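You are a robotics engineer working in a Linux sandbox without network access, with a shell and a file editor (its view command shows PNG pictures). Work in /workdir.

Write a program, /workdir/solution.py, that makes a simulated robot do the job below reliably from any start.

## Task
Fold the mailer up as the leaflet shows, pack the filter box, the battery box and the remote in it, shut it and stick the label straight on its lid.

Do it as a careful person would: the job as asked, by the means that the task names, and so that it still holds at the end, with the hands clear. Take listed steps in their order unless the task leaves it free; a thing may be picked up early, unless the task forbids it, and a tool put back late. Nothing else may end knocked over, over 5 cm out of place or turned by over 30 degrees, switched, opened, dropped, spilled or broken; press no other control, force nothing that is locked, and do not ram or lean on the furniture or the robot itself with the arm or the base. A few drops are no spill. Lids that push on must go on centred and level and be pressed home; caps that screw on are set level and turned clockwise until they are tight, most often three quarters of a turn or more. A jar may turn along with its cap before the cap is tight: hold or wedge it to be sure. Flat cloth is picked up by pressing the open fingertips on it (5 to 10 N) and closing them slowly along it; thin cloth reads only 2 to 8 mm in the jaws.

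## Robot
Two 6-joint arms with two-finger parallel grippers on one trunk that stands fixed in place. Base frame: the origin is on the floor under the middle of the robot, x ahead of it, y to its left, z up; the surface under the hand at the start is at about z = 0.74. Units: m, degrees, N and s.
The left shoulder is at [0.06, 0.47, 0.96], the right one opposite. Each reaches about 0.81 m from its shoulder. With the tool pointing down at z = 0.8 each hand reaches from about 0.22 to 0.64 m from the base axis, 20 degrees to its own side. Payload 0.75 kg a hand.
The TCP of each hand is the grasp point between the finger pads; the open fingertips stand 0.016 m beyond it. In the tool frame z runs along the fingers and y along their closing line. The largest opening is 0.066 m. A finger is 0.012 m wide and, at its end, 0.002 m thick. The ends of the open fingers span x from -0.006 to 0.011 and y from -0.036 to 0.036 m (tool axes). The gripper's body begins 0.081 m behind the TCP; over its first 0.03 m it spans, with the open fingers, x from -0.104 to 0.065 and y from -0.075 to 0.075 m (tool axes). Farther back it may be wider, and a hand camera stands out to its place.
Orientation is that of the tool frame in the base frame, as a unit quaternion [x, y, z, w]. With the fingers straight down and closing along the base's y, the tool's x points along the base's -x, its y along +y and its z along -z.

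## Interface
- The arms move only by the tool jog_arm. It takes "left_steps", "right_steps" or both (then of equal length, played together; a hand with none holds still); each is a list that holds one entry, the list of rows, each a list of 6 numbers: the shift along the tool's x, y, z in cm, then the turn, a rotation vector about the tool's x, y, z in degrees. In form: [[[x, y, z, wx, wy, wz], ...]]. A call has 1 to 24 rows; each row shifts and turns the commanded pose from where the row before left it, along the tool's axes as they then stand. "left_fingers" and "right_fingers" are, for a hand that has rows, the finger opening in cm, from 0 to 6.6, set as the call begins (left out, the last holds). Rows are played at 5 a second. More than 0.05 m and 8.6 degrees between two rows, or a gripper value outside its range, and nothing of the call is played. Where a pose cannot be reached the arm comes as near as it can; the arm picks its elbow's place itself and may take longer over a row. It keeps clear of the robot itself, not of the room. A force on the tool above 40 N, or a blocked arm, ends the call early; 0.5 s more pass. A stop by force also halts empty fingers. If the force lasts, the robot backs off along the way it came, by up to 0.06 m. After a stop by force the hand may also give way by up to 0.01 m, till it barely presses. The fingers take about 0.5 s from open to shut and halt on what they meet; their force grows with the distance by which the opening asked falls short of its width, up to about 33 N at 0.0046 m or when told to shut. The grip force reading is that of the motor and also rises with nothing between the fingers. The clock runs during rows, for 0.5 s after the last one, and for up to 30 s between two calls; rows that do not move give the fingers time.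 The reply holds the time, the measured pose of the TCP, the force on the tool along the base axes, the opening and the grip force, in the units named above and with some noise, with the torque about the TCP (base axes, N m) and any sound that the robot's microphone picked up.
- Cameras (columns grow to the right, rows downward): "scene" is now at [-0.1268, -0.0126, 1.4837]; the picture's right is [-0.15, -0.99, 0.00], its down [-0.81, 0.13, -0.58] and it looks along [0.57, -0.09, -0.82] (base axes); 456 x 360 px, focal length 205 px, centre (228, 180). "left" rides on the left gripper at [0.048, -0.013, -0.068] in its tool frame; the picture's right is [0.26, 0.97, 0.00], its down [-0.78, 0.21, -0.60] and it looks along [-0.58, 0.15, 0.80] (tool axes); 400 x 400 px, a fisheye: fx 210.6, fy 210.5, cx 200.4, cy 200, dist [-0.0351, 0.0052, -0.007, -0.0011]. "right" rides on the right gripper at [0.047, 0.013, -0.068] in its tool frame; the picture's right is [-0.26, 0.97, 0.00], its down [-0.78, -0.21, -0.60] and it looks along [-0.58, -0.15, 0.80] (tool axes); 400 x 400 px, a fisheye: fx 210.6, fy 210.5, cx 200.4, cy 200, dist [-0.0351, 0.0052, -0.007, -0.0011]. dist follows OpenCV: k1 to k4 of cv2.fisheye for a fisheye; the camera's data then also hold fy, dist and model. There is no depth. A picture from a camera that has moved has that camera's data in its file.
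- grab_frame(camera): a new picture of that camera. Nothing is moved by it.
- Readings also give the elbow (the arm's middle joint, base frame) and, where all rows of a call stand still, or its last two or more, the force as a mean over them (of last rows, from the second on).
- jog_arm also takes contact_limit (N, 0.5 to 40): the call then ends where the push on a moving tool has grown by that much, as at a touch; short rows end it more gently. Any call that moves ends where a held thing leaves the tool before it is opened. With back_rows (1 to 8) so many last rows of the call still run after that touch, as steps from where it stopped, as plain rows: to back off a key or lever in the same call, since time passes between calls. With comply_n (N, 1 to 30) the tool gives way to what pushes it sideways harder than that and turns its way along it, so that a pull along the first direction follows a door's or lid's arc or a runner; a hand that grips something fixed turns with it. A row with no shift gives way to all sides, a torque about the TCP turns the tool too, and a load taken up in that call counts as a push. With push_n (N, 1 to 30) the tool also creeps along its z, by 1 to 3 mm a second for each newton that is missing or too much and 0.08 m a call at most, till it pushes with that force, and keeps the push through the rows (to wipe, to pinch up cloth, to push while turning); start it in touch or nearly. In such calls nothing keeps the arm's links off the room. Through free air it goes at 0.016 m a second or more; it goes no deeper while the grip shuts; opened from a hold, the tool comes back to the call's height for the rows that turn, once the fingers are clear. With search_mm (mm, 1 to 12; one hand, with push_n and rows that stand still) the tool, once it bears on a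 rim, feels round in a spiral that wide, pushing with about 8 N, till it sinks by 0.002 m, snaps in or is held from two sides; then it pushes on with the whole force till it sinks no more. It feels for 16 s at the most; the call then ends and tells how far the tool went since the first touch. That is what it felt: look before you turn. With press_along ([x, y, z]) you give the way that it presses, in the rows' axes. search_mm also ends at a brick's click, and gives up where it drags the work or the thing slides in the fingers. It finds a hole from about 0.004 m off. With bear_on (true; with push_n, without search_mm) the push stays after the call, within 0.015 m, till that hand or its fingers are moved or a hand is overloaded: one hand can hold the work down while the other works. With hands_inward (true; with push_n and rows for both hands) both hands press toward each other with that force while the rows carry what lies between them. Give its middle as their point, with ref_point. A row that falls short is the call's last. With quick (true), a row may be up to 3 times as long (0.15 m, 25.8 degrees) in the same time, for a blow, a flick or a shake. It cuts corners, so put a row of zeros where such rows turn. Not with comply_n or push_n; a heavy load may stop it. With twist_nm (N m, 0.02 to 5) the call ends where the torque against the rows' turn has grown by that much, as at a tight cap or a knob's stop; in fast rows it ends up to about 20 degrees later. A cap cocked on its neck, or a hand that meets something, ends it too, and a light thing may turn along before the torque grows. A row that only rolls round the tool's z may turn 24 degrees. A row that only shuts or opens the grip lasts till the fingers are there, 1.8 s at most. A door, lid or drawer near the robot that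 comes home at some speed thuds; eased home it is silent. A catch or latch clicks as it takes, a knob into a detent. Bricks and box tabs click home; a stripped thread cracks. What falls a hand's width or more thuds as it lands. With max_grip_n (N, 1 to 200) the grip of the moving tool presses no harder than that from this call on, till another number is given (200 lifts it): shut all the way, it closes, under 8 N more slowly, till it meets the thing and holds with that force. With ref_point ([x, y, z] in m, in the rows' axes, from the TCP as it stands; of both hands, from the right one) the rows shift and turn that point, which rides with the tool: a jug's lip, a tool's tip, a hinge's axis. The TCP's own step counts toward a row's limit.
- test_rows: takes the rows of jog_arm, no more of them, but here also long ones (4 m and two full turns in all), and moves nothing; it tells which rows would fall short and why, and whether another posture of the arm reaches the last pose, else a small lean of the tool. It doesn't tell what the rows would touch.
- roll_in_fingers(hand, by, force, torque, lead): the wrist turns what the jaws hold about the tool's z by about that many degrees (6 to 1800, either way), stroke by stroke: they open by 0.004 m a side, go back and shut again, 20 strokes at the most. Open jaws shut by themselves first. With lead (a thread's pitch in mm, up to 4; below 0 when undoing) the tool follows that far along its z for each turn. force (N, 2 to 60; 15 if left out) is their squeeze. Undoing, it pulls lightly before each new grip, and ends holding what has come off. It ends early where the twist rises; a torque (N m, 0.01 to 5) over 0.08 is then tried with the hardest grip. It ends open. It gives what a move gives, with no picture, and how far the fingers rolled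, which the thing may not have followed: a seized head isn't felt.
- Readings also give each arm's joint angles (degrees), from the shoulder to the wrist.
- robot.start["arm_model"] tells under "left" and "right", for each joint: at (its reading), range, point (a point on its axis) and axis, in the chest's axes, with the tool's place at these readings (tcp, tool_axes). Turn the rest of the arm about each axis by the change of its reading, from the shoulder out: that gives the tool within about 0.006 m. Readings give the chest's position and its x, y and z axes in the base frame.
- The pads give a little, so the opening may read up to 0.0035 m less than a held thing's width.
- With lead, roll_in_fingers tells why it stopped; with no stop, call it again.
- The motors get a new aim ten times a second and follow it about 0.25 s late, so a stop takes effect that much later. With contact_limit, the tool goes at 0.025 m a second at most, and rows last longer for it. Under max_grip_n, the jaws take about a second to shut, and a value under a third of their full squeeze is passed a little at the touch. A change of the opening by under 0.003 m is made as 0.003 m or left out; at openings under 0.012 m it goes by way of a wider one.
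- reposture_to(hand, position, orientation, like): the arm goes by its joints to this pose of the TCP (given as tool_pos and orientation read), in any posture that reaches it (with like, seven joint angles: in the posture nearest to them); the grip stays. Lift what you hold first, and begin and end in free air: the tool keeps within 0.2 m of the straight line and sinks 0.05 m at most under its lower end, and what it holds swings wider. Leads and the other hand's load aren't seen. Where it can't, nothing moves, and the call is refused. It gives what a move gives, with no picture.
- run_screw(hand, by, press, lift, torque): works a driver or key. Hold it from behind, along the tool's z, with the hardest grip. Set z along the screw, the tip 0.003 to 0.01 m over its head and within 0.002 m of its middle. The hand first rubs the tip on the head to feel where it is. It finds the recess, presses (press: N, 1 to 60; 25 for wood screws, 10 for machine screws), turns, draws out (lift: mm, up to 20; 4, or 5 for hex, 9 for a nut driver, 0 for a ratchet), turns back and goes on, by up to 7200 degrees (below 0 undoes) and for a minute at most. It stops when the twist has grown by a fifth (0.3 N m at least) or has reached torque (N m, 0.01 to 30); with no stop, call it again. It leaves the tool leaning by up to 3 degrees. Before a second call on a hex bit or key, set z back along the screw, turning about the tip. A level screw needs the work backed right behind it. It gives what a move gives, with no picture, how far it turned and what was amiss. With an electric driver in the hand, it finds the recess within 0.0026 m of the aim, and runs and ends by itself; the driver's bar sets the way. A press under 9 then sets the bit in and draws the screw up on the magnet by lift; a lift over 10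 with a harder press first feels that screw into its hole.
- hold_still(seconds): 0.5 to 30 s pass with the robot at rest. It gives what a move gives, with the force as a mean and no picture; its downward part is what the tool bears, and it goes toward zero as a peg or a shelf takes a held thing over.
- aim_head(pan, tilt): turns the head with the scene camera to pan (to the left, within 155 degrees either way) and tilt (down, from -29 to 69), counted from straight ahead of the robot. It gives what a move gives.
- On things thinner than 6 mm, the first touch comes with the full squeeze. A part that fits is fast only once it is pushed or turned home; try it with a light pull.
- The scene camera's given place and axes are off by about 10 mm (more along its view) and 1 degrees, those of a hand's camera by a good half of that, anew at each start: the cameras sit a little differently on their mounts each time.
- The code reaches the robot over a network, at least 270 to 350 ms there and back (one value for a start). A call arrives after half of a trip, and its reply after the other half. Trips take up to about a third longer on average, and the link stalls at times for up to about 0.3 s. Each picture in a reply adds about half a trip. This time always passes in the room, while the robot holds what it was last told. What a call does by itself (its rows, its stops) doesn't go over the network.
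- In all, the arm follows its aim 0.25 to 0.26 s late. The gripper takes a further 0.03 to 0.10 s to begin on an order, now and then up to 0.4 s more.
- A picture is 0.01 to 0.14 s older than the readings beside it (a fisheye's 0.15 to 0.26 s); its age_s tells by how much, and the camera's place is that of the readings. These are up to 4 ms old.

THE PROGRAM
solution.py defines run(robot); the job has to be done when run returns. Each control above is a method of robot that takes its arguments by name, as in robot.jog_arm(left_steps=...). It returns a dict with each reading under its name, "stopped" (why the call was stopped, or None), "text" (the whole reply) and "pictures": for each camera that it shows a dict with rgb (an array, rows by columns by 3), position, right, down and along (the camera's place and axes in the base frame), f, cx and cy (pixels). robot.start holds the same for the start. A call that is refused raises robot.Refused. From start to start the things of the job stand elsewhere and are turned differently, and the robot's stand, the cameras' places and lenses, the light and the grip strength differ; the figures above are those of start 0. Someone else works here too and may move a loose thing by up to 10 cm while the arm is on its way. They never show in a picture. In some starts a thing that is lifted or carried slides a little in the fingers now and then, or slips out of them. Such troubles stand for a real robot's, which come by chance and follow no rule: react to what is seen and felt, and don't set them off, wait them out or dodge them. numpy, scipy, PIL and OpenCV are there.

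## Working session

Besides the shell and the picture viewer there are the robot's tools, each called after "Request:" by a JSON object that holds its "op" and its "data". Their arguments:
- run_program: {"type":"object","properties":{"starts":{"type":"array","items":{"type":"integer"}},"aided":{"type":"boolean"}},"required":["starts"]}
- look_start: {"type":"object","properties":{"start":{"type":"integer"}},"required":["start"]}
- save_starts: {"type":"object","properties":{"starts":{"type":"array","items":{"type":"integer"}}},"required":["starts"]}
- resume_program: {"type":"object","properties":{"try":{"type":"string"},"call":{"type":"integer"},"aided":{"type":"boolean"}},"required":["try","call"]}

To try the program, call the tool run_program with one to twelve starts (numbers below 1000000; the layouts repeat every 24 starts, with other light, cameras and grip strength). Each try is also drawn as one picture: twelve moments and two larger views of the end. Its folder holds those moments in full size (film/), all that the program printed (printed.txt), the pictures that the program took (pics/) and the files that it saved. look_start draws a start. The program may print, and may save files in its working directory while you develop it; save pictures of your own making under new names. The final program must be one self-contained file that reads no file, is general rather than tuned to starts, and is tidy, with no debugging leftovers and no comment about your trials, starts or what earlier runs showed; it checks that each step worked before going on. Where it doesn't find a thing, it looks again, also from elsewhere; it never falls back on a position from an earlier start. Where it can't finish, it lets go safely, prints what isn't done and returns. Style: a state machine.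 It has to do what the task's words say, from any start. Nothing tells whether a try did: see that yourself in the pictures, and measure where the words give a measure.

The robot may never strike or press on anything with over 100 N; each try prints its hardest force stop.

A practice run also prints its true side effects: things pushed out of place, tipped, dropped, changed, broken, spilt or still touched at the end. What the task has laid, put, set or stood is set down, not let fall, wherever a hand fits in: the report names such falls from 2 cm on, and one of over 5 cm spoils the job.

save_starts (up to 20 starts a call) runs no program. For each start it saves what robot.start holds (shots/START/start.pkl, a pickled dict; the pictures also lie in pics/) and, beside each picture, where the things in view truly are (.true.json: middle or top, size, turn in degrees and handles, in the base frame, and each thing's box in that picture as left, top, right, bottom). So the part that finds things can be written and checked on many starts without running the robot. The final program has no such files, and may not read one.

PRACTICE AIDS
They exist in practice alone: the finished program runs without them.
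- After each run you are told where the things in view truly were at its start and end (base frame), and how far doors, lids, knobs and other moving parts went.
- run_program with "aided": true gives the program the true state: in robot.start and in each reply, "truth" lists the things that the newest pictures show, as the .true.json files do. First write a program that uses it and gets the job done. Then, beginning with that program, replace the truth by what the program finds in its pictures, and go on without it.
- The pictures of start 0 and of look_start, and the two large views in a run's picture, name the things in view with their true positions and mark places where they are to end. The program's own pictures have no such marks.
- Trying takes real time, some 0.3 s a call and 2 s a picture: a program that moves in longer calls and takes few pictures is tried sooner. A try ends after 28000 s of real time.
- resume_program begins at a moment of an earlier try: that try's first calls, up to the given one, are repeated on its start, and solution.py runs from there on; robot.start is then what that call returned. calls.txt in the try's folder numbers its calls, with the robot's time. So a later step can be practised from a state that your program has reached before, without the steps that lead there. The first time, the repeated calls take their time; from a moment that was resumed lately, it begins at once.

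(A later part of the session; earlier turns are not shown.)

```bash
cd /workdir; cat src/3_mailer.py src/6_bench.py src/5_things.py
```

```text
# ---------------------------------------------------------------------------------------------
# The mailer
# ---------------------------------------------------------------------------------------------
# The mailer's frame lies in the middle of its base, half way through the card, with x toward
# the lid and y to the left. A panel's angle is 0 when it lies flat and grows as it folds in.

HALF_CARD = 1.5
BASE_Z = TABLE_Z + HALF_CARD
WALL_X, WALL_Y = 51.5, 88.2

Panel = namedtuple("Panel", "parent hinge outward outline")


def cut_panels():
    """The panels of the flat blank, parents first, each with its outline anticlockwise."""
    def across(parent, x, direction, half):
        outline = [(u, -v) for u, v in half] + half[::-1]
        return Panel(parent, np.array([x, 0, 0]), np.array([direction, 0, 0]), np.array(outline))

    panels = {
        "base": across(None, 0, 1, [(-WALL_X, WALL_Y), (WALL_X, WALL_Y)]),
        "front": across("base", -WALL_X, -1, [(-114, 85), (-WALL_X, 85)]),
        "back": across("base", WALL_X, 1, [(WALL_X, 85), (114.3, 85)]),
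        "lid": across("back", 114.3, 1, [(114.3, 77.3), (213.8, 77.3)]),
        "tuck": across("lid", 213.8, 1,
                       [(213.8, 71.7), (251.5, 71.7), (263.8, 66.2), (270.2, 53.7)]),
    }
    ear = [(55, 85), (57, 132), (96.4, 132), (110.7, 107), (112, 85)]
    wing = [(117, 77.3), (119.8, 90.8), (127.3, 103.2), (142.1, 117.9), (159.8, 130.2),
            (188.6, 130.2), (207, 77.3)]
    for side, s in SIDE.items():
        for name, parent, corners in (
                ("front ear", "front", [(-x, y) for x, y in ear[::-1]]),
                ("back ear", "back", ear),
                ("outer", "base", [(-52.7, WALL_Y), (-52.7, 151.3), (52.7, 151.3), (52.7, WALL_Y)]),
                ("top", f"{side} outer", [(-48.8, 151.3), (-48.8, 158.1), (48.8, 158.1), (48.8, 151.3)]),
                ("inner", f"{side} top", [(-48.5, 158.1), (-45.5, 219), (45.5, 219), (48.5, 158.1)]),
                ("wing", "lid", wing)):
            outline = (np.array(corners) * (1, s))[::-s]
            panels[f"{side} {name}"] = Panel(parent, np.array([0, outline[0, 1], 0]),
                                             np.array([0, s, 0]), outline)
    return panels


PANELS = cut_panels()
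HINGES = list(PANELS)[1:]


def sides_of(outline):
    """The start, end and outward normal of each side of an anticlockwise outline."""
    ends = np.roll(outline, -1, axis=0)
    return outline, ends, unit(ends - outline)[:, ::-1] * (1, -1)


def depth_inside(outline, points):
    """How far inside a convex outline the points lie."""
    starts, _, normals = sides_of(outline)
    return (dot(starts, normals) - points[:, :2] @ normals.T).min(axis=1)


def along_outline(outline, spacing):
    """Points along a level outline, and the outward normal at each."""
    points, normals = [], []
    for start, end, normal in zip(*sides_of(outline)):
        count = max(int(norm(end - start) / spacing), 1)
        points += [(*(start + (end - start) * (i + 0.5) / count), 0) for i in range(count)]
        normals += [(*normal, 0)] * count
    return np.array(points), np.array(normals)


class Rim:
    """Points along the edges of all panels of the flat blank."""

    def __init__(self):
        points, normals = zip(*(along_outline(panel.outline, 5) for panel in PANELS.values()))
        self.panel = np.repeat(np.arange(len(PANELS)), [len(part) for part in points])
        self.points, self.outward = np.vstack(points), np.vstack(normals)
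        self.normals = np.tile((0, 0, 1), (len(self.points), 1))
        beyond = self.points + 0.5 * self.outward
        self.creased = np.any([depth_inside(p.outline, beyond) > 0 for p in PANELS.values()], axis=0)
        self.fluted = ~self.creased & (abs(self.outward[:, 0]) > 0.5)

    def placed(self, frames, vectors, shifted=False):
        """Vectors or points of the flat blank, each taken along with its panel."""
        frames = np.array(list(frames.values()))[self.panel]
        return np.einsum("nij,nj->ni", frames[:, :3, :3], vectors) + shifted * frames[:, :3, 3]


RIM = Rim()


def fold(pose, angles):
    """For each panel, the transform that takes it from the flat blank to its place."""
    frames = {"base": pose}
    for name in HINGES:
        panel, angle = PANELS[name], angles.get(name, 0)
        turn = ry(-angle * panel.outward[0]) if panel.outward[0] else rx(angle * panel.outward[1])
        turn[:3, 3] = panel.hinge - turn[:3, :3] @ panel.hinge
        frames[name] = frames[panel.parent] @ turn
    return frames


def distance_to_card(frames, origin, rays):
    """How far each ray goes until it meets a panel; infinite if it meets none."""
    nearest = np.full(len(rays), np.inf)
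    for name, frame in frames.items():
        start, ways = (origin - frame[:3, 3]) @ frame[:3, :3], rays @ frame[:3, :3]
        distance = -start[2] / (ways[:, 2] + 1e-12)
        inside = depth_inside(PANELS[name].outline, start + distance[:, None] * ways) >= 0
        nearest = np.where(inside & (distance > 0), np.minimum(nearest, distance), nearest)
    return nearest


# ---------------------------------------------------------------------------------------------
# Working on the mailer
# ---------------------------------------------------------------------------------------------

def grip_on(panel, hand):
    """The pose, on the flat blank, of a hand that holds the front wall or the lid."""
    s = SIDE[hand]
    if panel == "front":
        return at(-87, 41 * s) @ ry(-90) @ tool(-90 * s, 24, 180)
    return at(174, 48 * s) @ ry(90) @ tool(-90 * s, 75)


class Bench:
    """The moves that the steps share. They take poses in the mailer's frame."""

    def __init__(self, robot):
        self.arms = Arms(robot)
        self.eyes = Eyes(self.arms)
        self.box = Box()
        self.room = None
        self.way_out = dict.fromkeys(HANDS, 0)
        self.holding = dict.fromkeys(HANDS)
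        self.carrier = None

    def placed(self, route):
        return [waypoint._replace(pose=self.box.pose @ waypoint.pose)
                if isinstance(waypoint, Waypoint) else self.box.pose @ waypoint for waypoint in route]

    def trace(self, hand, *route, step=10, **options):
        self.arms.move(hand, *self.placed(route), step=step, **options)

    def trace_together(self, routes, step=10):
        self.arms.move_together({hand: self.placed(route) for hand, route in routes.items()}, step)

    def aim(self, hand):
        return inv(self.box.pose) @ self.arms.aim[hand].pose

    def home(self, hand):
        """A point beside the mailer where a hand can turn freely."""
        return np.array([340, np.clip(self.box.pose[1, 3], -50, 30) + 220 * SIDE[hand], 930])

    def look(self, *unsure):
        """Look where the mailer is now. Unsure panels may be far off their expected angles."""
        views = self.eyes.take(*Eyes.CAMERAS)
        elsewhere = copy.deepcopy(self.box)
        for name in unsure:
            self.box.scan(views, name, range(-12, 127, 6))
        self.box.fit(views)
        if self.box.agreement(views) < 0.9:
            elsewhere.search(views, 48)
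            elsewhere.fit(views)
            if elsewhere.agreement(views) > self.box.agreement(views) + 0.04:
                self.box = elsewhere
        require(self.box.agreement(views) > 0.72, "the mailer was not found")
        return views

    def check_place(self):
        """Take a last look before a hand goes in."""
        planned = self.box.pose
        views = self.look()
        require(close_to(self.box.pose, planned, 20, 12), "the mailer has been moved")
        return views

    def approach(self, hand, target, distance, gap):
        """Come to a pose along the fingers."""
        near = target @ at(z=-distance)
        self.arms.swing(hand, moved_to(self.box.pose @ target, self.home(hand)), gap=gap)
        self.trace(hand, near, step=25)
        self.check_place()
        self.way_out[hand] = distance
        self.trace(hand, near, target)

    def withdraw(self, hand, gap=None):
        """Open the fingers to the gap, back off along them and go home."""
        here = self.arms.aim[hand].pose
        release = {} if gap is None else {"gap": gap, "max_grip_n": 200}
        self.arms.move(hand, here, here, here @ at(z=-self.way_out[hand]), step=12, **release)
        self.way_out[hand], self.holding[hand] = 0, None
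        self.arms.move(hand, moved_to(here, self.home(hand)), step=25)

    def watch(self, hand):
        """From home, bring the hand's camera to where it overlooks the mailer."""
        s = SIDE[hand]
        x, y = np.clip(self.box.pose[:2, 3], (360, -130), (400, 60))
        self.arms.swing(hand, at(x + 30, y + 215 * s, 930) @ tool(-105 * s, 50), gap=OPEN)

    def let_go(self):
        for hand in filter(self.holding.get, HANDS):
            self.withdraw(hand, 30)

    def stand_back(self):
        """Let go of the mailer and bring both hands clear. A carried thing stays in the hand."""
        for hand in sorted(HANDS, key=lambda hand: bool(self.holding[hand])):
            self.withdraw(hand, None if hand == self.carrier else max(self.arms.gap(hand), 25))
            if hand != self.carrier:
                self.watch(hand)

    def find(self, hand, thing):
        """Seek a thing with a hand's camera, from one place after another."""
        views = []
        for x, y in ((440, 380), (370, 270), (430, 140), (330, 420), (300, 60)):
            self.arms.swing(hand, at(x, y * SIDE[hand], 1000) @ tool(0, 0), gap=OPEN, max_grip_n=200)
            views += self.eyes.take(hand)
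            if len(views) > 1 and thing.search(views[-2:]):
                return
        raise Trouble(f"the {thing.name} was not found")

    def confirm(self, name, angle, least):
        """See that a panel has been folded about as far as expected."""
        self.box.expect(name, angle)
        self.look(name)
        require(self.box.angle[name] > least, f"the {name} panel did not stay folded")

    def pinch(self, hand, name):
        require(1 < self.arms.fingers(hand, 0) < 8, f"the {hand} hand missed the {name}")

    def press(self, hand, target, force, distance=40):
        """Hold the mailer down with the shut fingers."""
        self.approach(hand, at(z=10) @ target, distance, 0)
        self.trace(hand, target, pressing(target, force), step=4)

    def hold(self, hand, panel):
        """Take the mailer by the front wall or by the lid, and set that side upright."""
        def grip():
            return fold(np.eye(4), self.box.angle)[panel] @ grip_on(panel, hand)

        if self.holding[hand] == panel:
            return
        self.let_go()
        self.approach(hand, grip(), *((70, 45) if panel == "front" else (95, 40)))
        self.pinch(hand, panel)
        self.holding[hand] = panel
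        wall = "front" if panel == "front" else "back"
        self.box.expect(wall, 91, 3)
        self.trace(hand, pressing(grip(), 3), step=4)
        self.look()

    def slide(self, hand, pose):
        """Slide the held mailer to another place."""
        if close_to(self.box.pose, pose, 10, 3):
            return
        grip = self.aim(hand)
        way = self.room.way(self.box.pose, pose, self.box.angle)
        self.arms.move(hand, *[place @ at(z=4) @ grip for place in way], pressing(pose @ grip, 3), step=10)
        self.box.pose = pose
        self.look()

    def bring(self, hand, panel, y, yaw=0):
        """Hold the mailer by a panel at a place where both hands reach it."""
        self.hold(hand, panel)
        self.slide(hand, self.room.place(365, y, self.box.angle) @ rz(yaw))

    def tip_up(self, holder, lift, roll):
        """Lift the held mailer, its far side most. Returns the holder's pose that sets it down."""
        grip = self.aim(holder)
        tilt = at(z=lift) @ about((*grip[:2, 3], 0), rx(-roll * SIDE[holder]))
        self.trace(holder, tilt @ grip)
        return grip

    def sweep(self, hand, name, place, turn, radius, depth, gap, give=0, distance=40, squeeze=0):
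        """Fold a flap of a held wall right over with one finger, and pinch its crease.

        Returns the route along which the opened fingers leave the crease.
        """
        panel = PANELS[name]

        def beside_hinge(out, up):
            point = panel.hinge + abs(panel.outward[[1, 0, 2]]) * place + panel.outward * out + (0, 0, up)
            return at(*apply(fold(np.eye(4), self.box.angle)[panel.parent], point)) @ turn

        def pushing(angle):
            return beside_hinge(radius * cos(angle) + 5 * sin(angle),
                                radius * sin(angle) - 6 * cos(angle) - gap / 2 - 1
                                + give * np.clip(angle / 20, 0, 1))

        start = min(self.box.angle[name], 0) - 25
        self.approach(hand, pushing(start), distance, gap)
        self.trace(hand, *map(pushing, np.linspace(start, 90, 12)))
        self.trace(hand, beside_hinge(-depth, 4), step=6)
        self.trace(hand, *[beside_hinge(-depth, 1 + squeeze / 2)] * 4, gap=squeeze)
        self.arms.wait(4)
        require(self.arms.gap(hand) > 2.75, f"the fingers missed the {name}")
        return [beside_hinge(-depth, 4)] * 2 + [beside_hinge(25, 4)]


class Room:
    """How far each place on the table lies from the things that stand round the blank."""

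    def __init__(self, views, box):
        beside = apply(box.pose, (RIM.points + 10 * RIM.outward)[~RIM.creased])
        sightings = 0
        for view in views:
            pixels = view.project(beside)
            table = np.median(view.colour(pixels[view.sees(pixels)]), axis=0)

            def bare(rgb):
                unlike = np.hypot(tealness(rgb) - tealness(table), blueness(rgb) - blueness(table))
                return ((unlike < 0.045) & (rgb[..., 1] > 0.6 * table[1])) | (tealness(rgb) > 0.15)
            sightings = sightings + from_above([view], bare, TABLE_Z)[0]
        free = cv2.medianBlur((sightings > 0).astype(np.uint8), 3)
        self.distance = CELL * (cv2.distanceTransform(free, cv2.DIST_L2, 5)
                                - cv2.distanceTransform(1 - free, cv2.DIST_L2, 5))

    def clearance(self, pose, angles):
        """The room that the mailer's side panels would have at a pose."""
        rim = RIM.placed(fold(np.eye(4), angles), RIM.points, True)
        cells = (apply(pose, rim[abs(rim[:, 1]) > 80])[:, :2] - (MAP_X[0], MAP_Y[0])) / CELL
        return View.sample(self.distance, cells[:, ::-1]).min()

    def place(self, x, y, angles):
        """A pose for the mailer near the wished place, facing the robot and clear of other things."""
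        def cost(shift):
            clearance = self.clearance(at(x + shift[0], y + shift[1], BASE_Z), angles)
            return 5 * abs(shift[0]) + abs(shift[1]) + 12 * max(12 - clearance, 0)

        shift = min(grid((-10, 0, 10), range(-160, 41, 4)), key=cost)
        return at(x + shift[0], y + shift[1], BASE_Z)

    def way(self, start, goal, angles):
        """Poses that lead the mailer to a goal, stepping aside where it would brush other things."""
        straight = [start @ motion(share * difference(start, goal)) for share in np.linspace(0, 1, 7)]

        def cost(y):
            clearance = min(self.clearance(at(y=y) @ pose, angles) for pose in straight[1:-1])
            return abs(y) + 12 * max(12 - clearance, 0)

        aside = at(y=min(range(-40, 41, 4), key=cost))
        return [start] + [aside @ pose for pose in straight] + [goal]


def looks_yellow(rgb):
    return (blueness(rgb) < -0.15) & (tealness(rgb) > 0.45 * blueness(rgb))


def looks_orange(rgb):
    return (tealness(rgb) < -0.13) & (tealness(rgb) < 0.45 * blueness(rgb))


def relative_light(rgb):
    """The brightness of each pixel as a share of that of the light things round it."""
    light = rgb.max(-1) + 1
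    return light / cv2.morphologyEx(light, cv2.MORPH_CLOSE, np.ones((121, 121)))


def looks_dark(rgb):
    return (relative_light(rgb) < 0.55) & (tealness(rgb) < 0.12) & (blueness(rgb) > -0.2)


def looks_white(rgb):
    return (relative_light(rgb) > 0.6) & (rgb[..., 1] > 60) & (abs(tealness(rgb) + blueness(rgb)) < 0.085)


class Block:
    """A thing of one colour with the shape of a brick. Its pose lies in the middle of its top."""

    def __init__(self, name, size, top, looks_right):
        self.name, self.size, self.top, self.looks_right = name, np.array(size), top, looks_right
        outline = np.array([(-1, -1), (1, -1), (1, 1), (-1, 1)]) * self.size[:2] / 2
        self.rim, self.outward = along_outline(outline, 4)
        self.inside = self.rim - 4 * self.outward
        self.around = self.rim + 12 * self.outward
        self.pose = None

    def patches(self, rgb):
        """Where a picture has the thing's colour, with print and glare filled in."""
        mask = self.looks_right(rgb).astype(np.uint8)
        contours, hierarchy = cv2.findContours(mask, cv2.RETR_CCOMP, cv2.CHAIN_APPROX_SIMPLE)
        for index, hole in enumerate(contours):
            parent = hierarchy[0, index, 3]
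            if parent >= 0 and cv2.contourArea(hole) < min(0.8 * cv2.contourArea(contours[parent]), 6000):
                cv2.fillPoly(mask, [hole], 1)
        return mask.astype(np.float32)

    def marked(self, view):
        """The view with the thing's patches as a fourth colour."""
        view = copy.copy(view)
        view.rgb = np.dstack([view.rgb, self.patches(view.rgb)])
        return view

    def search(self, views):
        """Seek the thing all over the table, and tell whether it was found."""
        marks = [(self.patches, self.inside + (0, 0, self.top)),
                 (lambda rgb: 1 - 2 * self.patches(rgb), self.around + (0, 0, self.top))]
        rough = search_table(views, marks, range(-90, 90, 10)) @ at(z=self.top)
        guess = max((rough, rough @ rz(90)), key=lambda pose: self.fit(views, pose))
        return self.fit(views, guess) > 0.45

    def match(self, view, pose, reach):
        """Pair the thing's outline in a marked view with the edges of its patch."""
        facing = dot(self.outward, apply(inv(pose), view.camera[:3, 3]) - self.rim) > 0
        points = self.rim - np.outer(facing, (0, 0, self.size[2]))
        outward = self.outward @ pose[:3, :3].T
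        found, targets, across = view.find_edges(
            apply(pose, points), np.cross(pose[:3, 2], outward), outward, reach,
            lambda inside, outside: inside[..., 3] > outside[..., 3] + 0.4)
        return lambda trial: dot(view.project(apply(trial, points[found])) - targets, across)

    def fit(self, views, guess, height_doubt=0.3, tilt_doubt=0.1):
        """Fit the pose to the edges in the pictures. Returns up to 1 for each that shows it."""
        views = [self.marked(view) for view in views]

        def match(x, reach):
            matches = [self.match(view, guess @ motion(x), view.scaled(reach)) for view in views]
            return lambda trial: np.concatenate([fit(guess @ motion(trial)) for fit in matches])

        x, _, misfits = refine(np.zeros(6), 0, [10, 10, height_doubt, tilt_doubt, tilt_doubt, 10],
                               match, (20, 14, 8, 5, 4, 3))
        self.pose = guess @ motion(x)
        filled = max((view.colour(pixels)[:, 3] * view.sees(pixels)).mean()
                     for view in views for pixels in [view.project(apply(self.pose, self.inside))])
        return filled * np.exp(-(misfits / 2) ** 2).sum() / len(self.rim)
```

```bash
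cd /workdir; cat src/4_vision.py; cat dev/rec.py dev/mr dev/o dev/ed dev/py
```

```text
# ---------------------------------------------------------------------------------------------
# Seeing
# ---------------------------------------------------------------------------------------------

CELL = 5.0
MAP_X, MAP_Y = np.arange(50, 800, CELL), np.arange(-700, 700, CELL)


def tealness(rgb):
    return (rgb[..., 1] - rgb[..., 0]) / (rgb[..., 1] + rgb[..., 0] + 20)


def blueness(rgb):
    return (rgb[..., 2] - rgb[..., 1]) / (rgb[..., 2] + rgb[..., 1] + 20)


def looks_like_card(rgb):
    """1 for the mailer's teal, -1 for its background, 0 for what may lie in front of it."""
    teal = tealness(rgb) > 0.21
    return 1.0 * teal - (~teal & (rgb[..., 1] > 80) & (blueness(rgb) > -0.2))


def card_edge(inside, outside):
    """Whether an edge leads from teal card to something other than a dark part of the robot."""
    return ((tealness(inside) > 0.2) & (tealness(outside) < tealness(inside) - 0.08)
            & (tealness(outside) < 0.23)
            & ((outside[..., 1] > 60) | (tealness(outside) < -0.03)))


def finger_edge(inside, outside):
    return outside[..., 1] > 1.15 * inside[..., 1] + 8


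class View:
    """A picture, with what the robot read of itself when it was taken."""

    def __init__(self, name, picture, arms):
        self.name = name
        axes = np.column_stack([picture[axis] for axis in ("right", "down", "along")])
        self.given = motion(np.r_[1000 * np.array(picture["position"]),
                                  np.degrees(Rotation.from_matrix(axes).as_rotvec())])
        self.camera = self.given
        self.focal = np.array([picture["f"], picture.get("fy", picture["f"])])
        self.centre = np.array([picture["cx"], picture["cy"]]) - 0.5
        self.angles = np.linspace(0, 1.4, 300)
        self.radii = np.tan(self.angles)
        if "dist" in picture:
            self.radii = self.angles * np.polyval([*picture["dist"][::-1], 1], self.angles ** 2)
        self.rgb = cv2.GaussianBlur(np.asarray(picture["rgb"], np.float32), (0, 0), 0.7)
        self.joints = {hand: arms.joints(hand) for hand in HANDS}
        self.gaps = {hand: arms.gap(hand) for hand in HANDS}
        self.clear = np.ones(self.rgb.shape[:2], np.float32)

    def project(self, points, camera=None):
        camera = self.camera if camera is None else camera
        local = (points - camera[:3, 3]) @ camera[:3, :3]
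        aside = norm(local[..., :2], axis=-1) + 1e-9
        radius = np.interp(np.arctan2(aside, local[..., 2]), self.angles, self.radii, right=9)
        return local[..., :2] * (radius / aside)[..., None] * self.focal + self.centre

    def rays(self, pixels):
        flat = (pixels - self.centre) / self.focal
        angle = np.interp(norm(flat, axis=-1), self.radii, self.angles)[..., None]
        return np.concatenate([unit(flat) * np.sin(angle), np.cos(angle)], -1) @ self.camera[:3, :3].T

    def scaled(self, reach):
        """A reach in pixels, shortened for the scene camera, in which things look small."""
        return reach if self.name in HANDS else 2 + reach // 6

    def pixel_grid(self, spacing):
        height, width = self.clear.shape
        start = (spacing - 1) / 2
        return np.stack(np.meshgrid(np.arange(start, width, spacing),
                                    np.arange(start, height, spacing)), -1)

    @staticmethod
    def sample(image, pixels):
        if not pixels.size:
            return np.zeros(pixels.shape[:-1] + image.shape[2:])
        places = pixels.reshape(len(pixels), -1, 2).astype(np.float32)
        values = cv2.remap(image, places, None, cv2.INTER_LINEAR)
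        return values.reshape(pixels.shape[:-1] + image.shape[2:])

    def colour(self, pixels):
        return self.sample(self.rgb, pixels)

    def sees(self, pixels):
        return self.sample(self.clear, pixels) > 0.9

    def mask_hands(self, offsets):
        """Mark the pixels that the lens or a hand may hide."""
        pixels = self.pixel_grid(4)
        rays = self.rays(pixels)
        clear = rays @ self.camera[:3, 2] > cos(60)
        for hand in HANDS:
            pose = chain(hand, self.joints[hand] + offsets[hand])[0]
            origin, ways = apply(inv(pose), self.camera[:3, 3]), rays @ pose[:3, :3]
            parts = hand_parts(round(self.gaps[hand]))
            for hull in parts[:2] if hand == self.name else parts:
                normals, heights = hull.equations[:, :3], hull.equations[:, 3]
                rates = ways @ normals.T + 1e-9
                crossings = -(normals @ origin + heights - 1) / rates
                entry = np.where(rates < 0, crossings, 0).max(-1)
                clear &= entry > np.where(rates > 0, crossings, np.inf).min(-1)
        self.clear = cv2.resize(clear.astype(np.float32), self.clear.shape[::-1])

    def find_edges(self, points, along, outward, reach, accept):
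        """Seek the nearest edge of the accepted kind across the outline at each of its points.

        Returns which points found one, where, and the outline's normal in the picture.
        """
        pixels = self.project(points)
        normals = unit(self.project(points + 0.1 * along) - pixels)[:, ::-1] * (1, -1)
        normals *= np.sign(dot(normals, self.project(points + 0.1 * outward) - pixels))[:, None]
        steps = np.arange(-reach - 2, reach + 2.1, 0.5)
        profiles = self.colour(pixels[:, None] + normals[:, None] * steps[:, None])
        inside, outside = profiles[:, :-8], profiles[:, 8:]
        change = norm(profiles[:, 5:-1] - profiles[:, 1:-5], axis=-1)
        before, peak, after = change[:, :-2], change[:, 1:-1], change[:, 2:]
        edges = (peak >= before) & (peak > after) & (peak > 12) & accept(inside, outside)
        places = steps[4:-4] + 0.25 * (after - before) / np.maximum(2 * peak - before - after, 1e-6)
        best = np.where(edges, abs(places), np.inf).argmin(axis=1)
        targets = pixels + normals * places[np.arange(len(points)), best][:, None]
        found = edges.any(axis=1) & self.sees(pixels) & self.sees(targets)
        return found, targets[found], normals[found]


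def refine(guess, prior, doubt, match, reaches):
    """Fit parameters to edges in pictures, seeking the edges within ever shorter reaches.

    `match(x, reach)` pairs a model with edges and returns a function that gives their misfit in
    pixels. The result is the parameters, their remaining doubt and the last misfits.
    """
    x = np.array(guess, float)
    firmness = 1 / np.square(doubt)
    for reach in reaches:
        misfit = match(x, reach)
        errors = misfit(x)
        slopes = np.column_stack([(misfit(x + 0.01 * nudge) - errors) / 0.01
                                  for nudge in np.eye(len(x))])
        scale = max(reach / 4, 0.6)
        step = np.zeros(len(x))
        for _ in range(8):
            weights = 0.25 / (scale ** 2 + (errors + slopes @ step) ** 2)
            normal = slopes.T @ (weights[:, None] * slopes) + np.diag(firmness)
            step = np.linalg.solve(normal, firmness * (prior - x) - slopes.T @ (weights * errors))
        x += step
    return x, np.sqrt(np.diag(inv(normal))), misfit(x)


def from_above(views, feature, z):
    """Maps over the table of a colour feature at a height, one a view, 0 where it is unseen."""
    points = np.stack(np.broadcast_arrays(MAP_X[:, None], MAP_Y[None, :], z), -1)
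    pixels = [view.project(points) for view in views]
    return np.array([view.sample(feature(view.rgb).astype(np.float32), p) * view.sees(p)
                     for view, p in zip(views, pixels)])


def search_table(views, marks, yaws):
    """The place on the table where a model's points best show their colours.

    `marks` holds pairs of a colour feature and the points, at their true heights, that have it.
    """
    layers = []
    for feature, points in marks:
        levels = np.round(points[:, 2] / 20)
        for level in np.unique(levels):
            layer = points[levels == level]
            seen = from_above(views, feature, layer[:, 2].mean()).mean(axis=0)
            layers.append((seen.astype(np.float32) / len(points) / len(marks), layer))
    best_score, best_pose = -np.inf, None
    for yaw in yaws:
        scores = 0
        for seen, points in layers:
            cells = np.round(apply(rz(yaw), points)[:, :2] / CELL).astype(int)
            size = abs(cells).max()
            kernel = np.zeros((2 * size + 1, 2 * size + 1), np.float32)
            np.add.at(kernel, tuple((cells + size).T), 1)
            scores = scores + cv2.filter2D(seen, -1, kernel, borderType=cv2.BORDER_CONSTANT)
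        i, j = np.unravel_index(scores.argmax(), scores.shape)
        if scores[i, j] > best_score:
            best_score, best_pose = scores[i, j], at(MAP_X[i], MAP_Y[j]) @ rz(yaw)
    return best_pose


def match_card(view, frames, reach):
    """Pair the mailer's outline in a view, and its brown cut edges, with edges in the picture.

    Returns a function of the rim's points and the camera's pose that gives the misfits.
    """
    origin = view.camera[:3, 3]
    points = RIM.placed(frames, RIM.points, True)
    outward = RIM.placed(frames, RIM.outward)
    normals = RIM.placed(frames, RIM.normals)
    along = np.cross(normals, outward)
    rays, distances = unit(points - origin), norm(points - origin, axis=1)
    aside = np.cross(along, rays)
    aside = unit(aside) * np.sign(dot(aside, outward))[:, None]
    half_width = HALF_CARD * np.where(RIM.creased, 1, abs(dot(normals, aside)))
    brown = RIM.fluted & (dot(outward, rays) < 0)
    shifts = aside * np.where(brown, -half_width, half_width)[:, None]
    unhidden = distance_to_card(frames, origin, rays) > distances - 2
    beside = unit(points + aside * (4 + distances / 100)[:, None] - origin)
    outermost = np.isinf(distance_to_card(frames, origin, beside))
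    usable = unhidden & (outermost | (brown & (half_width > distances / 200)))
    chosen = np.flatnonzero(usable & (abs(dot(aside, outward)) > 0.15))
    found, targets, across = view.find_edges((points + shifts)[chosen], along[chosen], aside[chosen],
                                             reach, card_edge)
    chosen = chosen[found]
    across *= np.minimum(distances[chosen, None] / 250, 1)
    return lambda rim, camera: dot(view.project((rim + shifts)[chosen], camera) - targets, across)


def finger_outline(gap):
    """Points along the outline of the fingers as their camera sees it, and its direction there."""
    points, along = [], []
    for s in (1, -1):
        corners = np.array([(-20.5, 4.2, -47.2), (-4.2, -0.25, -1.2), (5.2, -0.25, -1.2),
                            (5.2, 2.15, -1.2), (11.7, 15.1, -32.2)])
        corners = (corners + (0, gap / 2, 0)) * (1, s, 1)
        for first, count in ((0, 10), (1, 4), (3, 10)):
            points += list(np.linspace(corners[first], corners[first + 1], count + 2)[1:-1])
            along += [s * unit(corners[first + 1] - corners[first])] * count
    return np.array(points), np.array(along)


def finger_contrast(view, shifts):
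    """How well the fingers' outline parts dark from light, for each shift of the camera."""
    points, along = finger_outline(view.gaps[view.name])
    seen = inv(view.camera)
    points = apply(seen, points) - shifts[:, None]
    outward = 1.5 * unit(np.cross(along @ seen[:3, :3].T, points))
    inside, outside = (view.colour(view.project(points + s * outward, np.eye(4)))[..., 1]
                       for s in (-1, 1))
    return np.clip(outside - inside, -40, 40).mean(axis=1)


def match_fingers(view, reach):
    """Pair the outline of a camera's own open fingers with edges in its picture."""
    points, along = finger_outline(view.gaps[view.name])
    outward = unit(np.cross(along, points - view.camera[:3, 3]))
    found, targets, across = view.find_edges(points, along, outward, reach, finger_edge)
    return lambda camera: dot(view.project(points[found], camera) - targets, across)


class Eyes:
    """Takes pictures, and knows how the cameras truly sit on their mounts."""

    CAMERAS = ("scene", *HANDS)

    def __init__(self, arms):
        self.arms = arms
        self.mount = {name: np.zeros(6) for name in self.CAMERAS}

    def camera(self, view):
        camera = view.given @ motion(self.mount[view.name])
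        if view.name in HANDS:
            hand, q = view.name, view.joints[view.name]
            camera = chain(hand, q + self.arms.offset[hand])[0] @ inv(chain(hand, q)[0]) @ camera
        return camera

    def locate(self, view):
        view.camera = self.camera(view)
        view.mask_hands(self.arms.offset)
        return view

    def take(self, *names):
        replies = [self.arms.call("grab_frame", camera=name) for name in names]
        return [self.locate(View(name, reply["pictures"][name], self.arms))
                for name, reply in zip(names, replies)]

    def find_mount(self, hand, views):
        """Find where a hand's camera sits from how it sees the open fingers, in the hand's frame."""
        seat = motion(np.median([difference(chain(hand, view.joints[hand])[0], view.given)
                                 for view in views], axis=0))

        def match(x, reach):
            for view in views:
                view.camera, view.clear = seat @ motion(x), np.ones_like(view.clear)
            matches = [match_fingers(view, reach) for view in views]
            return lambda trial: np.concatenate([fit(seat @ motion(trial)) for fit in matches])

        match(np.zeros(6), 2)
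        shifts = grid(range(-14, 15, 2), range(-14, 15, 2), range(-24, 25, 3))
        contrast = sum(finger_contrast(view, shifts) for view in views)
        self.mount[hand], _, misfits = refine(np.r_[shifts[contrast.argmax()], 0, 0, 0], 0,
                                              [5, 5, 8, 0.02, 0.02, 0.02], match, (6, 4, 3, 2))
        require((abs(misfits) < 1).sum() > 20 * len(views), f"the {hand} fingers were not made out")
        return match(self.mount[hand], 2)

    def calibrate(self, views, box):
        """Find the joints' offsets, the cameras' mounts and the flat blank's place all at once."""
        fingers = {hand: self.find_mount(hand, [view for view in views if view.name == hand])
                   for hand in HANDS}
        found = box.pose

        def adopt(x):
            self.mount = dict(zip(self.CAMERAS, x[:18].reshape(3, 6)))
            self.arms.offset = dict(zip(HANDS, x[18:30].reshape(2, 6)))
            box.pose = found @ at(x[30], x[31]) @ rz(x[32])

        def match(x, reach):
            adopt(x)
            matches = [match_card(self.locate(view), box.frames(), reach) for view in views]

            def misfit(trial):
                adopt(trial)
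                rim = apply(box.pose, RIM.points)
                return np.concatenate([fit(rim, self.camera(view)) for view, fit in zip(views, matches)]
                                      + [0.5 * fingers[hand](self.mount[hand]) for hand in HANDS])
            return misfit

        guess = np.r_[np.zeros(6), self.mount[LEFT], self.mount[RIGHT], np.zeros(15)]
        doubt = ([10, 10, 15, 1, 1, 1] + [5, 5, 8, 0.4, 0.4, 0.4] * 2
                 + [0.8, 0.3, 0.3, 3, 2, 1.5] * 2 + [20, 20, 5])
        x, _, misfits = refine(guess, 0, doubt, match, (30, 30, 20, 12, 8, 5, 3, 2))
        adopt(x)
        require((abs(misfits) < 1).sum() > 80 * len(views), "the cameras could not be calibrated")


class Box:
    """What is known of the mailer: its pose, its panels' angles and how doubtful these are."""

    def __init__(self):
        self.pose = at(z=BASE_Z)
        self.angle = dict.fromkeys(HINGES, 0.0)
        self.doubt = dict.fromkeys(HINGES, 0.3)

    def frames(self):
        return fold(self.pose, self.angle)

    def expect(self, name, angle, doubt=10):
        self.angle[name], self.doubt[name] = angle, doubt

    def surface(self, pose):
        """Points spread over the panels, a little inside their edges."""
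        return RIM.placed(fold(pose, self.angle), RIM.points - 6 * RIM.outward, True)[::2]

    def search(self, views, turn=180):
        """Seek the mailer, folded as it is thought to be, all over the table."""
        marks = [(looks_like_card, self.surface(at(z=BASE_Z)))]
        self.pose = search_table(views, marks, heading(self.pose) + np.arange(-turn, turn, 3)) @ at(z=BASE_Z)

    def agreement(self, views):
        """The share of the mailer's visible points that have its colour in the pictures."""
        points = self.surface(self.pose)
        normals = RIM.placed(self.frames(), RIM.normals)[::2]
        votes = np.concatenate([looks_like_card(view.colour(pixels)) * view.sees(pixels)
                                * (abs(dot(normals, unit(points - view.camera[:3, 3]))) > 0.25)
                                for view in views for pixels in [view.project(points)]])
        return (votes > 0).sum() / (abs(votes).sum() + 3)

    def scan(self, views, name, candidates):
        """Give a panel the angle at which the mailer's outline best fills its colour."""
        seen = []
        for view in views:
            pixels = view.pixel_grid(5 if view.name in HANDS else 3).reshape(-1, 2)
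            rays, origin = view.rays(pixels), view.camera[:3, 3]
            votes = looks_like_card(view.colour(pixels)) * view.sees(pixels)
            near = (norm(np.cross(rays, self.pose[:3, 3] - origin), axis=1) < 280) & (votes != 0)
            seen.append((origin, rays[near], votes[near]))

        def score(angle):
            frames = fold(self.pose, {**self.angle, name: angle})
            filled = sum(votes @ np.isfinite(distance_to_card(frames, origin, rays))
                         for origin, rays, votes in seen)
            return filled - 0.1 * abs(angle - self.angle[name])

        self.expect(name, max([self.angle[name], *candidates], key=score))

    def fit(self, views):
        """Fit the pose and the panels' angles to the edges in the pictures."""
        start = at(z=BASE_Z) @ level(self.pose)

        def frames(x):
            return fold(start @ motion(x[:6]), dict(zip(HINGES, x[6:])))

        def match(x, reach):
            matches = [match_card(view, frames(x), view.scaled(reach)) for view in views]

            def misfit(trial):
                rim = RIM.placed(frames(trial), RIM.points, True)
                return np.concatenate([fit(rim, view.camera) for view, fit in zip(views, matches)])
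            return misfit

        prior = np.r_[np.zeros(6), [self.angle[name] for name in HINGES]]
        doubt = [8, 8, 0.2, 0.1, 0.1, 4, *self.doubt.values()]
        x, left, _ = refine(prior, prior, doubt, match, (20, 14, 8, 5, 3, 2))
        self.pose = start @ motion(x[:6])
        self.angle = dict(zip(HINGES, x[6:]))
        self.doubt = dict(zip(HINGES, np.minimum(doubt[6:], np.hypot(left[6:], 3))))


"""recording wrapper for practice runs"""
from off import *
import sys,traceback,copy,os
LOG=[]; TRUTH={}; SHOWN={}; N=[0]; MARK={}; ST={}
def where(): return '/'.join(f.name for f in traceback.extract_stack() if f.filename.endswith('main.py') and f.name not in('run','look','transition','check_place','trace','move','move_together','play','bring'))
def hook():
    call=Arms.call
    def c(s,name,**k):
        N[0]+=1
        r=call(s,name,**k); TRUTH.update({t['name']:t for t in r.get('truth',[])})
        if name=='grab_frame':
            p=dict(r['pictures'][k['camera']],cam=k['camera'],state={a:b for a,b in s.reading.items() if a not in('pictures','truth','text','arm_model')},truth=dict(TRUTH),tag=where(),n=N[0]); LOG.append(p)
            x=[l for l in r['text'].split('\n') if 'heard' in l]
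        else: x=[l for l in r['text'].split('\n') if not l.startswith(('clock','left_','right_','chest','head','left joints','right joints','stops so far')) and (name=='jog_arm' or 'heard' in l)]
        if x: print('   !',where(),' '.join(x)[:170])
        return r
    Arms.call=c
    wait=Arms.wait; fingers=Arms.fingers
    def w(s,t): wait(s,t); print(f'   gaps {s.gap(LEFT):.1f} {s.gap(RIGHT):.1f} d',*[(s.pose(h)-s.aim[h].pose)[:3,3].round().astype(int) for h in HANDS])
    def g(s,hand,gap,force=200): r=fingers(s,hand,gap,force); print(f'   {hand} gap {r:.1f}'); return r
    Arms.wait=w; Arms.fingers=g
    fit=Box.fit
    def f(b,views,**k):
        before=copy.deepcopy(b.__dict__); fit(b,views,**k); LOG[-1].update(before=before,box=copy.deepcopy(b.__dict__)); m=TRUTH.get('mailer'); o=''
        if m:
            o=f" e({b.pose[0,3]-1000*m['centre'][0]:.0f},{b.pose[1,3]-1000*m['centre'][1]:.0f},{heading(b.pose)-m['yaw']-90:.0f})"+(f" tilt{m['tilt']}" if m['tilt'] else '')
            for n in HINGES:
                t=TRUTH.get('mailer '+TRUE[n],{}).get('now',0); old=SHOWN.get(n,(0,0))
                if abs(t-old[0])>2.5 or abs(b.angle[n]-old[1])>5: o+=f' {short(n)}={t:.0f}'+(f'[{b.angle[n]:.0f}]' if abs(t-b.angle[n])>3 else ''); SHOWN[n]=(t,b.angle[n])
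        print(f"{len(LOG)-1} {where()} ({b.pose[0,3]:.0f},{b.pose[1,3]:.0f},{heading(b.pose):.0f}) a{100*b.agreement(views):.0f}"+o)
    Box.fit=f
def mark(j,name):
    r=j.arms.robot; j.arms.robot=None; MARK[N[0]]=pickle.dumps((j.__dict__,TRUTH)); j.arms.robot=r; print(f"== {name} call {N[0]} t{j.arms.reading['clock']:.0f}")
def session(robot,body,resume=None):
    if type(robot).__name__=='Fake': return body(robot.job(Job(robot)))
    sys.stdout=open('out.txt','w',buffering=1); hook(); blockhook()
    if resume:
        j=Job.__new__(Job); d,T=pickle.loads(pickle.load(open(rundir(*resume[:2])+'/marks.pkl','rb'))[resume[2]]); j.__dict__=d; TRUTH.update(T); j.arms.robot=robot; N[0]=resume[2]; j.arms.reading=robot.start
    else: j=Job(robot)
    try: body(j)
    except Exception as e:
        print('EXC',[f'{f.name}:{f.lineno}' for f in traceback.extract_tb(e.__traceback__)][2:],repr(e)); j.box.fit(j.eyes.take(*Eyes.CAMERAS))
    finally:
        mark(j,'end'); pickle.dump(LOG,open('log.pkl','wb')); pickle.dump(MARK,open('marks.pkl','wb')); pickle.dump((j.arms.offset,j.eyes.mount),open('cal.pkl','wb'))
def steps(j,*names):
    for n in names:
        n=n.split(); mark(j,' '.join(n)); getattr(j,n[0])(*n[1:])
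def verbose(j,*names):
    play=Arms.play
    def p(s,paths,**k):
        try: play(s,paths,**k)
        finally:
            fr=[f for f in traceback.extract_stack() if f.name in names]
            if fr and not any(w in where() for w in('approach','withdraw','swing')):
                o=f'  .{fr[0].name[:6]}:{fr[0].lineno}'
                for h in (HANDS if fr[0].name in('shut_lid','lay_label') else paths):
                    o+=f" {h[0]}{(inv(j.box.pose)@s.pose(h))[:3,3].round().astype(int)} d{(s.pose(h)-s.aim[h].pose)[:3,3].round(1)} g{s.gap(h):.1f}"
                for c in HANDS: s.call('grab_frame',camera=c)
                for n in HINGES:
                    t=TRUTH.get('mailer '+TRUE[n],{}).get('now',0); old=SHOWN.get(n,(0,0))
                    if abs(t-old[0])>1.5: o+=f' {short(n)}={t:.0f}'; SHOWN[n]=(t,old[1])
                m=TRUTH['mailer']; o+=f" box({j.box.pose[0,3]-1000*m['centre'][0]:.0f},{j.box.pose[1,3]-1000*m['centre'][1]:.0f},{heading(j.box.pose)-m['yaw']-90:.0f},t{m['tilt']})"
                if 'label' in fr[0].name: m=TRUTH['label']; o+=f" label{(1000*np.array(m['centre'])).round().astype(int)} {m['yaw']} t{m['tilt']}"
                print(len(LOG)-1,re.sub(' +',' ',o))
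    Arms.play=p
    trace=Bench.trace
    def t(s,hand,*route,**k):
        if traceback.extract_stack()[-2].name=='shut_lid' and 'shut_lid' in names and len(route)>6:
            for i in range(0,len(route),3): trace(s,hand,*route[i:i+3],**k)
        else: trace(s,hand,*route,**k)
    Bench.trace=t

def go(j,first='find',last='press the label',tries=2):
    idx=lambda w:[w in s.name for s in STATES].index(True)
    i=idx(first); F=Counter()
    while i<=idx(last) and F[i]<tries: mark(j,STATES[i].name); i=transition(j,i,F)
def blockhook():
    fit=Block.fit
    def f(b,views,guess,*a,**k):
        q=fit(b,views,guess,*a,**k); t=TRUTH.get(b.name); LOG[-1].setdefault('blocks',[]).append((b.name,guess,b.pose))
        if t and '<lambda>' not in where():
            print(f"{len(LOG)-1} {where()} {b.name[:6]} q{q:.2f} e{(b.pose[:3,3]-1000*np.array(t['centre'])-(0,0,b.size[2]/2)).round().astype(int)} {(heading(b.pose)-t['yaw']+(90 if b.name=='filter box' else 0))%180-90:.0f} tilt{t['tilt']} moved{difference(guess,b.pose).round().astype(int)}")
        return q
    Block.fit=f
#!/bin/bash
# mr [run,start,call] < body
/workdir/dev/build
{ cat <<F
import sys; sys.path.insert(0,'/workdir/dev')
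from rec import *
def run(robot): session(robot,body,${1:+(}${1:-None}${1:+)})
def body(j):
F
sed 's/^/    /'; } > /workdir/solution.py
#!/bin/bash
# o [tail-lines] [start]
r=$(ls /workdir/runs | grep '^[0-9]' | tail -1 | cut -d_ -f1); for d in /workdir/runs/${r}_start${2:-*}; do echo "## $(basename $d)"; tail -n ${1:-200} $d/out.txt; done
#!/bin/bash
cd /workdir/dev; { echo "from ed import *"; cat; } | python - && ./build
#!/bin/bash
cd /workdir/dev; ./build; { echo "from off import *"; cat; } | python -
```

```bash
cd /workdir; cat solution.py; cat runs/067_start0/out.txt | cut -c1-220; cat runs/067_start8/out.txt | cut -c1-220
```

```text
import sys; sys.path.insert(0,'/workdir/dev')
from rec import *
def run(robot): session(robot,body,None)
def body(j):
    verbose(j,'peel_label','lay_label')
    go(j)
== find the blank call 2 t2
== square the blank call 40 t97
20 square_blank (359,43,31) a97 e(6,-1,-0)
23 square_blank (399,-15,3) a98 e(6,-1,-1)
== lift the front wall call 60 t154
26 lift_front_wall/approach (398,-16,4) a98 e(5,-2,-0)
29 lift_front_wall/approach (398,-15,4) a97 e(5,-1,-0)
   right gap 60.3
32 lift_front_wall/confirm (410,-14,6) a96 e(4,-1,0)
Trying to lift the front wall: the front panel did not stay folded.
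35  (412,-14,6) a98 e(6,-1,0)
== lift the front wall call 93 t234
38 lift_front_wall/approach (411,-14,6) a98 e(5,-1,0)
41 lift_front_wall/approach (411,-14,7) a97 e(5,-1,1)
   right gap 40.2
Trying to lift the front wall: the fingers missed the front edge.
44  (451,-5,8) a97 e(6,-1,0) front=-0[67]
== end call 119 t302
== find the blank call 2 t2
== square the blank call 40 t94
20 square_blank (347,-167,25) a99 e(-3,-5,-1)
23 square_blank (390,-139,5) a99 e(-3,-6,-1)
== lift the front wall call 59 t148
26 lift_front_wall/approach (390,-139,5) a99 e(-3,-6,-1)
29 lift_front_wall/approach (389,-138,5) a98 e(-4,-5,-1)
   right gap 60.2
32 lift_front_wall/confirm (402,-137,7) a97 e(-4,-6,-0)
Trying to lift the front wall: the front panel did not stay folded.
35  (403,-137,6) a99 e(-3,-6,-1)
== lift the front wall call 92 t227
38 lift_front_wall/approach (403,-137,7) a99 e(-3,-6,-0)
41 lift_front_wall/approach (402,-137,6) a98 e(-4,-6,-1)
   right gap 53.2
44 lift_front_wall/confirm (408,-139,7) a97 e(-4,-6,-1)
Trying to lift the front wall: the front panel did not stay folded.
47  (409,-140,7) a99 e(-3,-7,-1)
== end call 125 t306
```

```bash
cd /workdir; for s in 1 2 6 10 12 13 14 17 18 21; do echo "## $s"; sed -n '/== lift the front/,/== fold the front/p' runs/067_start$s/out.txt | cut -c1-160; done
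```

```text
## 1
== lift the front wall call 60 t152
26 lift_front_wall/approach (390,-22,4) a98 e(-5,-1,-0)
29 lift_front_wall/approach (390,-21,4) a98 e(-5,-0,-0)
   right gap 55.8
32 lift_front_wall/confirm (403,-20,5) a98 e(-5,-1,-0) front=22
== fold the front wall call 87 t215
## 2
== lift the front wall call 60 t149
26 lift_front_wall/approach (396,-19,3) a98 e(5,0,-0)
29 lift_front_wall/approach (395,-18,3) a97 e(4,1,-0)
   right gap 57.7
32 lift_front_wall/confirm (407,-16,4) a96 e(5,1,-0) front=22
== fold the front wall call 87 t213
## 6
== lift the front wall call 60 t151
26 lift_front_wall/approach (383,-73,6) a97 e(4,-3,-1)
29 lift_front_wall/approach (383,-73,6) a95 e(4,-3,-1)
   right gap 60.3
32 lift_front_wall/confirm (396,-72,10) a96 e(4,-4,-0) front=6
Trying to lift the front wall: the front panel did not stay folded.
35  (397,-72,10) a97 e(5,-4,-0)
== lift the front wall call 93 t232
38 lift_front_wall/approach (397,-72,10) a97 e(5,-4,-0)
41 lift_front_wall/approach (396,-72,10) a96 e(4,-4,-0)
   right gap 60.3
44 lift_front_wall/confirm (405,-71,10) a95 e(4,-4,-1) front=27
== fold the front wall call 120 t298
## 10
== lift the front wall call 59 t148
26 lift_front_wall/approach (397,-19,-1) a98 e(3,1,0)
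29 lift_front_wall/approach (396,-18,-1) a96 e(2,2,0)
   right gap 60.0
32 lift_front_wall/confirm (400,-19,-1) a95 e(3,2,-0) front=20
== fold the front wall call 86 t212
## 12
== lift the front wall call 60 t158
26 lift_front_wall/approach (392,-11,-3) a98 e(-8,2,0)
29 lift_front_wall/approach (392,-11,-3) a97 e(-8,2,0)
   right gap 55.4
32 lift_front_wall/confirm (397,-11,-3) a96 e(-8,3,0) front=22
== fold the front wall call 87 t223
## 13
== lift the front wall call 59 t155
26 lift_front_wall/approach (390,-56,7) a97 e(-3,-1,-0)
29 lift_front_wall/approach (390,-56,7) a97 e(-3,-1,-0)
   right gap 55.3
32 lift_front_wall/confirm (396,-55,8) a96 e(-3,-1,-0) front=22
== fold the front wall call 86 t222
## 14
== lift the front wall call 59 t151
26 lift_front_wall/approach (396,-23,2) a97 e(3,2,0)
29 lift_front_wall/approach (395,-23,2) a94 e(2,2,-0)
   right gap 57.3
32 lift_front_wall/confirm (405,-24,4) a93 e(2,2,0)
Trying to lift the front wall: the front panel did not stay folded.
35  (406,-25,4) a98 e(3,1,0)
== lift the front wall call 92 t232
38 lift_front_wall/approach (405,-23,4) a97 e(2,3,0)
41 lift_front_wall/approach (405,-24,4) a95 e(2,2,0)
   right gap 55.0
44 lift_front_wall/confirm (411,-24,3) a94 e(2,2,-0) front=18
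== fold the front wall call 119 t297
## 17
== lift the front wall call 60 t151
26 lift_front_wall/approach (391,-59,5) a99 e(-0,1,-0)
29 lift_front_wall/approach (390,-58,4) a98 e(-1,2,-1)
   right gap 57.9
32 lift_front_wall/confirm (404,-59,7) a99 e(-1,1,0) front=5
Trying to lift the front wall: the front panel did not stay folded.
35  (404,-58,7) a99 e(-1,2,0)
== lift the front wall call 93 t231
38 lift_front_wall/approach (404,-59,7) a99 e(-1,1,0)
41 lift_front_wall/approach (404,-59,7) a99 e(-1,1,0)
   right gap 60.8
44 lift_front_wall/confirm (412,-58,7) a99 e(-0,1,0) front=25
== fold the front wall call 120 t296
## 18
== lift the front wall call 59 t150
26 lift_front_wall/approach (389,-55,3) a98 e(-9,-1,-0)
29 lift_front_wall/approach (389,-55,3) a97 e(-9,-1,-0)
   right gap 60.9
32 lift_front_wall/confirm (401,-54,6) a98 e(-9,-1,-0) front=13
== fold the front wall call 86 t215
## 21
== lift the front wall call 88 t222
35 lift_front_wall/approach (373,-52,-13) a99 e(-4,-2,-1)
38 lift_front_wall/approach (373,-52,-13) a98 e(-4,-2,-1)
   right gap 55.8
41 lift_front_wall/confirm (382,-53,-11) a99 e(-3,-3,-0) front=9
Trying to lift the front wall: the front panel did not stay folded.
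44  (382,-53,-11) a99 e(-3,-3,-0)
== lift the front wall call 121 t305
47 lift_front_wall/approach (383,-53,-11) a99 e(-2,-3,-0)
50 lift_front_wall/approach (381,-53,-11) a99 e(-4,-3,-0)
   right gap 58.5
53 lift_front_wall/confirm (388,-54,-11) a99 e(-4,-2,-1) front=30
== fold the front wall call 148 t374
```

```bash
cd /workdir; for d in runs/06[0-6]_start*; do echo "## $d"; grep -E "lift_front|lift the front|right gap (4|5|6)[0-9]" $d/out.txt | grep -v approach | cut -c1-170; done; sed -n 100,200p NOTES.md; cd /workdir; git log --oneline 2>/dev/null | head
```

```text
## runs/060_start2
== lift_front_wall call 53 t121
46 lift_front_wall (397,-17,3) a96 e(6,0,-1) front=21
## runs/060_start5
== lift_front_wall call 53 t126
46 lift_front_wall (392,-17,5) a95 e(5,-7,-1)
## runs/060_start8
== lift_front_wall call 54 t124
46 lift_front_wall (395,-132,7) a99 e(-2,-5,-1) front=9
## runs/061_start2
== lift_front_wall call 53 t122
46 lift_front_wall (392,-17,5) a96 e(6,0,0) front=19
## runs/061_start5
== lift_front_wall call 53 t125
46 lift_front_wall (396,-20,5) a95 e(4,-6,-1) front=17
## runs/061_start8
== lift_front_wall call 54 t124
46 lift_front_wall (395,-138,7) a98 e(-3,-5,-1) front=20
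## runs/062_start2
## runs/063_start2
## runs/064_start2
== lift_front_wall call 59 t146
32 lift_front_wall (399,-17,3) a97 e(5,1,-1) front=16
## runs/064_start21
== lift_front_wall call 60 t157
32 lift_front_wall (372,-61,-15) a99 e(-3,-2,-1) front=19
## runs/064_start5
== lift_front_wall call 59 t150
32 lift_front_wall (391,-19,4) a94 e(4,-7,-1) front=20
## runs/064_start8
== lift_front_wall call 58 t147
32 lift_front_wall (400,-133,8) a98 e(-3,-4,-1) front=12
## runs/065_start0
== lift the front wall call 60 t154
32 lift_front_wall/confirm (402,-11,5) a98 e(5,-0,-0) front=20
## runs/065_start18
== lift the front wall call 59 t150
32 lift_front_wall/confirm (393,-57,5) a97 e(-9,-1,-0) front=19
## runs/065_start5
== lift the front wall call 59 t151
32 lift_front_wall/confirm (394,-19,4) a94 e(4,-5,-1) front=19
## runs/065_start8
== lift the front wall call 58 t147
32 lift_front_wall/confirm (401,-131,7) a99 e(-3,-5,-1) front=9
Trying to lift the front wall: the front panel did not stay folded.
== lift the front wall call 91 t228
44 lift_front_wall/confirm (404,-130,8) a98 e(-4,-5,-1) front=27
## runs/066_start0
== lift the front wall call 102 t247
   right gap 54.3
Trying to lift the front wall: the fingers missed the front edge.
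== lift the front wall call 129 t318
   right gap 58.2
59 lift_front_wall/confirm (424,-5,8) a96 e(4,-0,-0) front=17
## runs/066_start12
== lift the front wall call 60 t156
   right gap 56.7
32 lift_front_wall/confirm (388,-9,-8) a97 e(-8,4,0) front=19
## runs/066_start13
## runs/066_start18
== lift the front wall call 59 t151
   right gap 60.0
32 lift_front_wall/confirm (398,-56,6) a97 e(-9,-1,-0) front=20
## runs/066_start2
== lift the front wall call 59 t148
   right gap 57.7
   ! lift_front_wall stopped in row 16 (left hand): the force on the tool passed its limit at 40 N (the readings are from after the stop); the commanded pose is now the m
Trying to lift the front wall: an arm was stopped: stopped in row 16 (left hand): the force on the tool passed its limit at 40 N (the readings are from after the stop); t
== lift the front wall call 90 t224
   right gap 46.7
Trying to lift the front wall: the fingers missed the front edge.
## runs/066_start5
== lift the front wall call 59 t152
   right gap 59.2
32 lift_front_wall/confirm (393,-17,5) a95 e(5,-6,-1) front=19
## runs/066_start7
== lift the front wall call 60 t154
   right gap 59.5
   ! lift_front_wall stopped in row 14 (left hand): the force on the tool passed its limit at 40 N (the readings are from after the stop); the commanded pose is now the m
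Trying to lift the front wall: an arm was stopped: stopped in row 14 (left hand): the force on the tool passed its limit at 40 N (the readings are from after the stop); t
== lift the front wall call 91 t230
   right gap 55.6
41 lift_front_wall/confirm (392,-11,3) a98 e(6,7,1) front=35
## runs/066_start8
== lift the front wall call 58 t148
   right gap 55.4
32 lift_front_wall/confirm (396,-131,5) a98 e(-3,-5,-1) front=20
```

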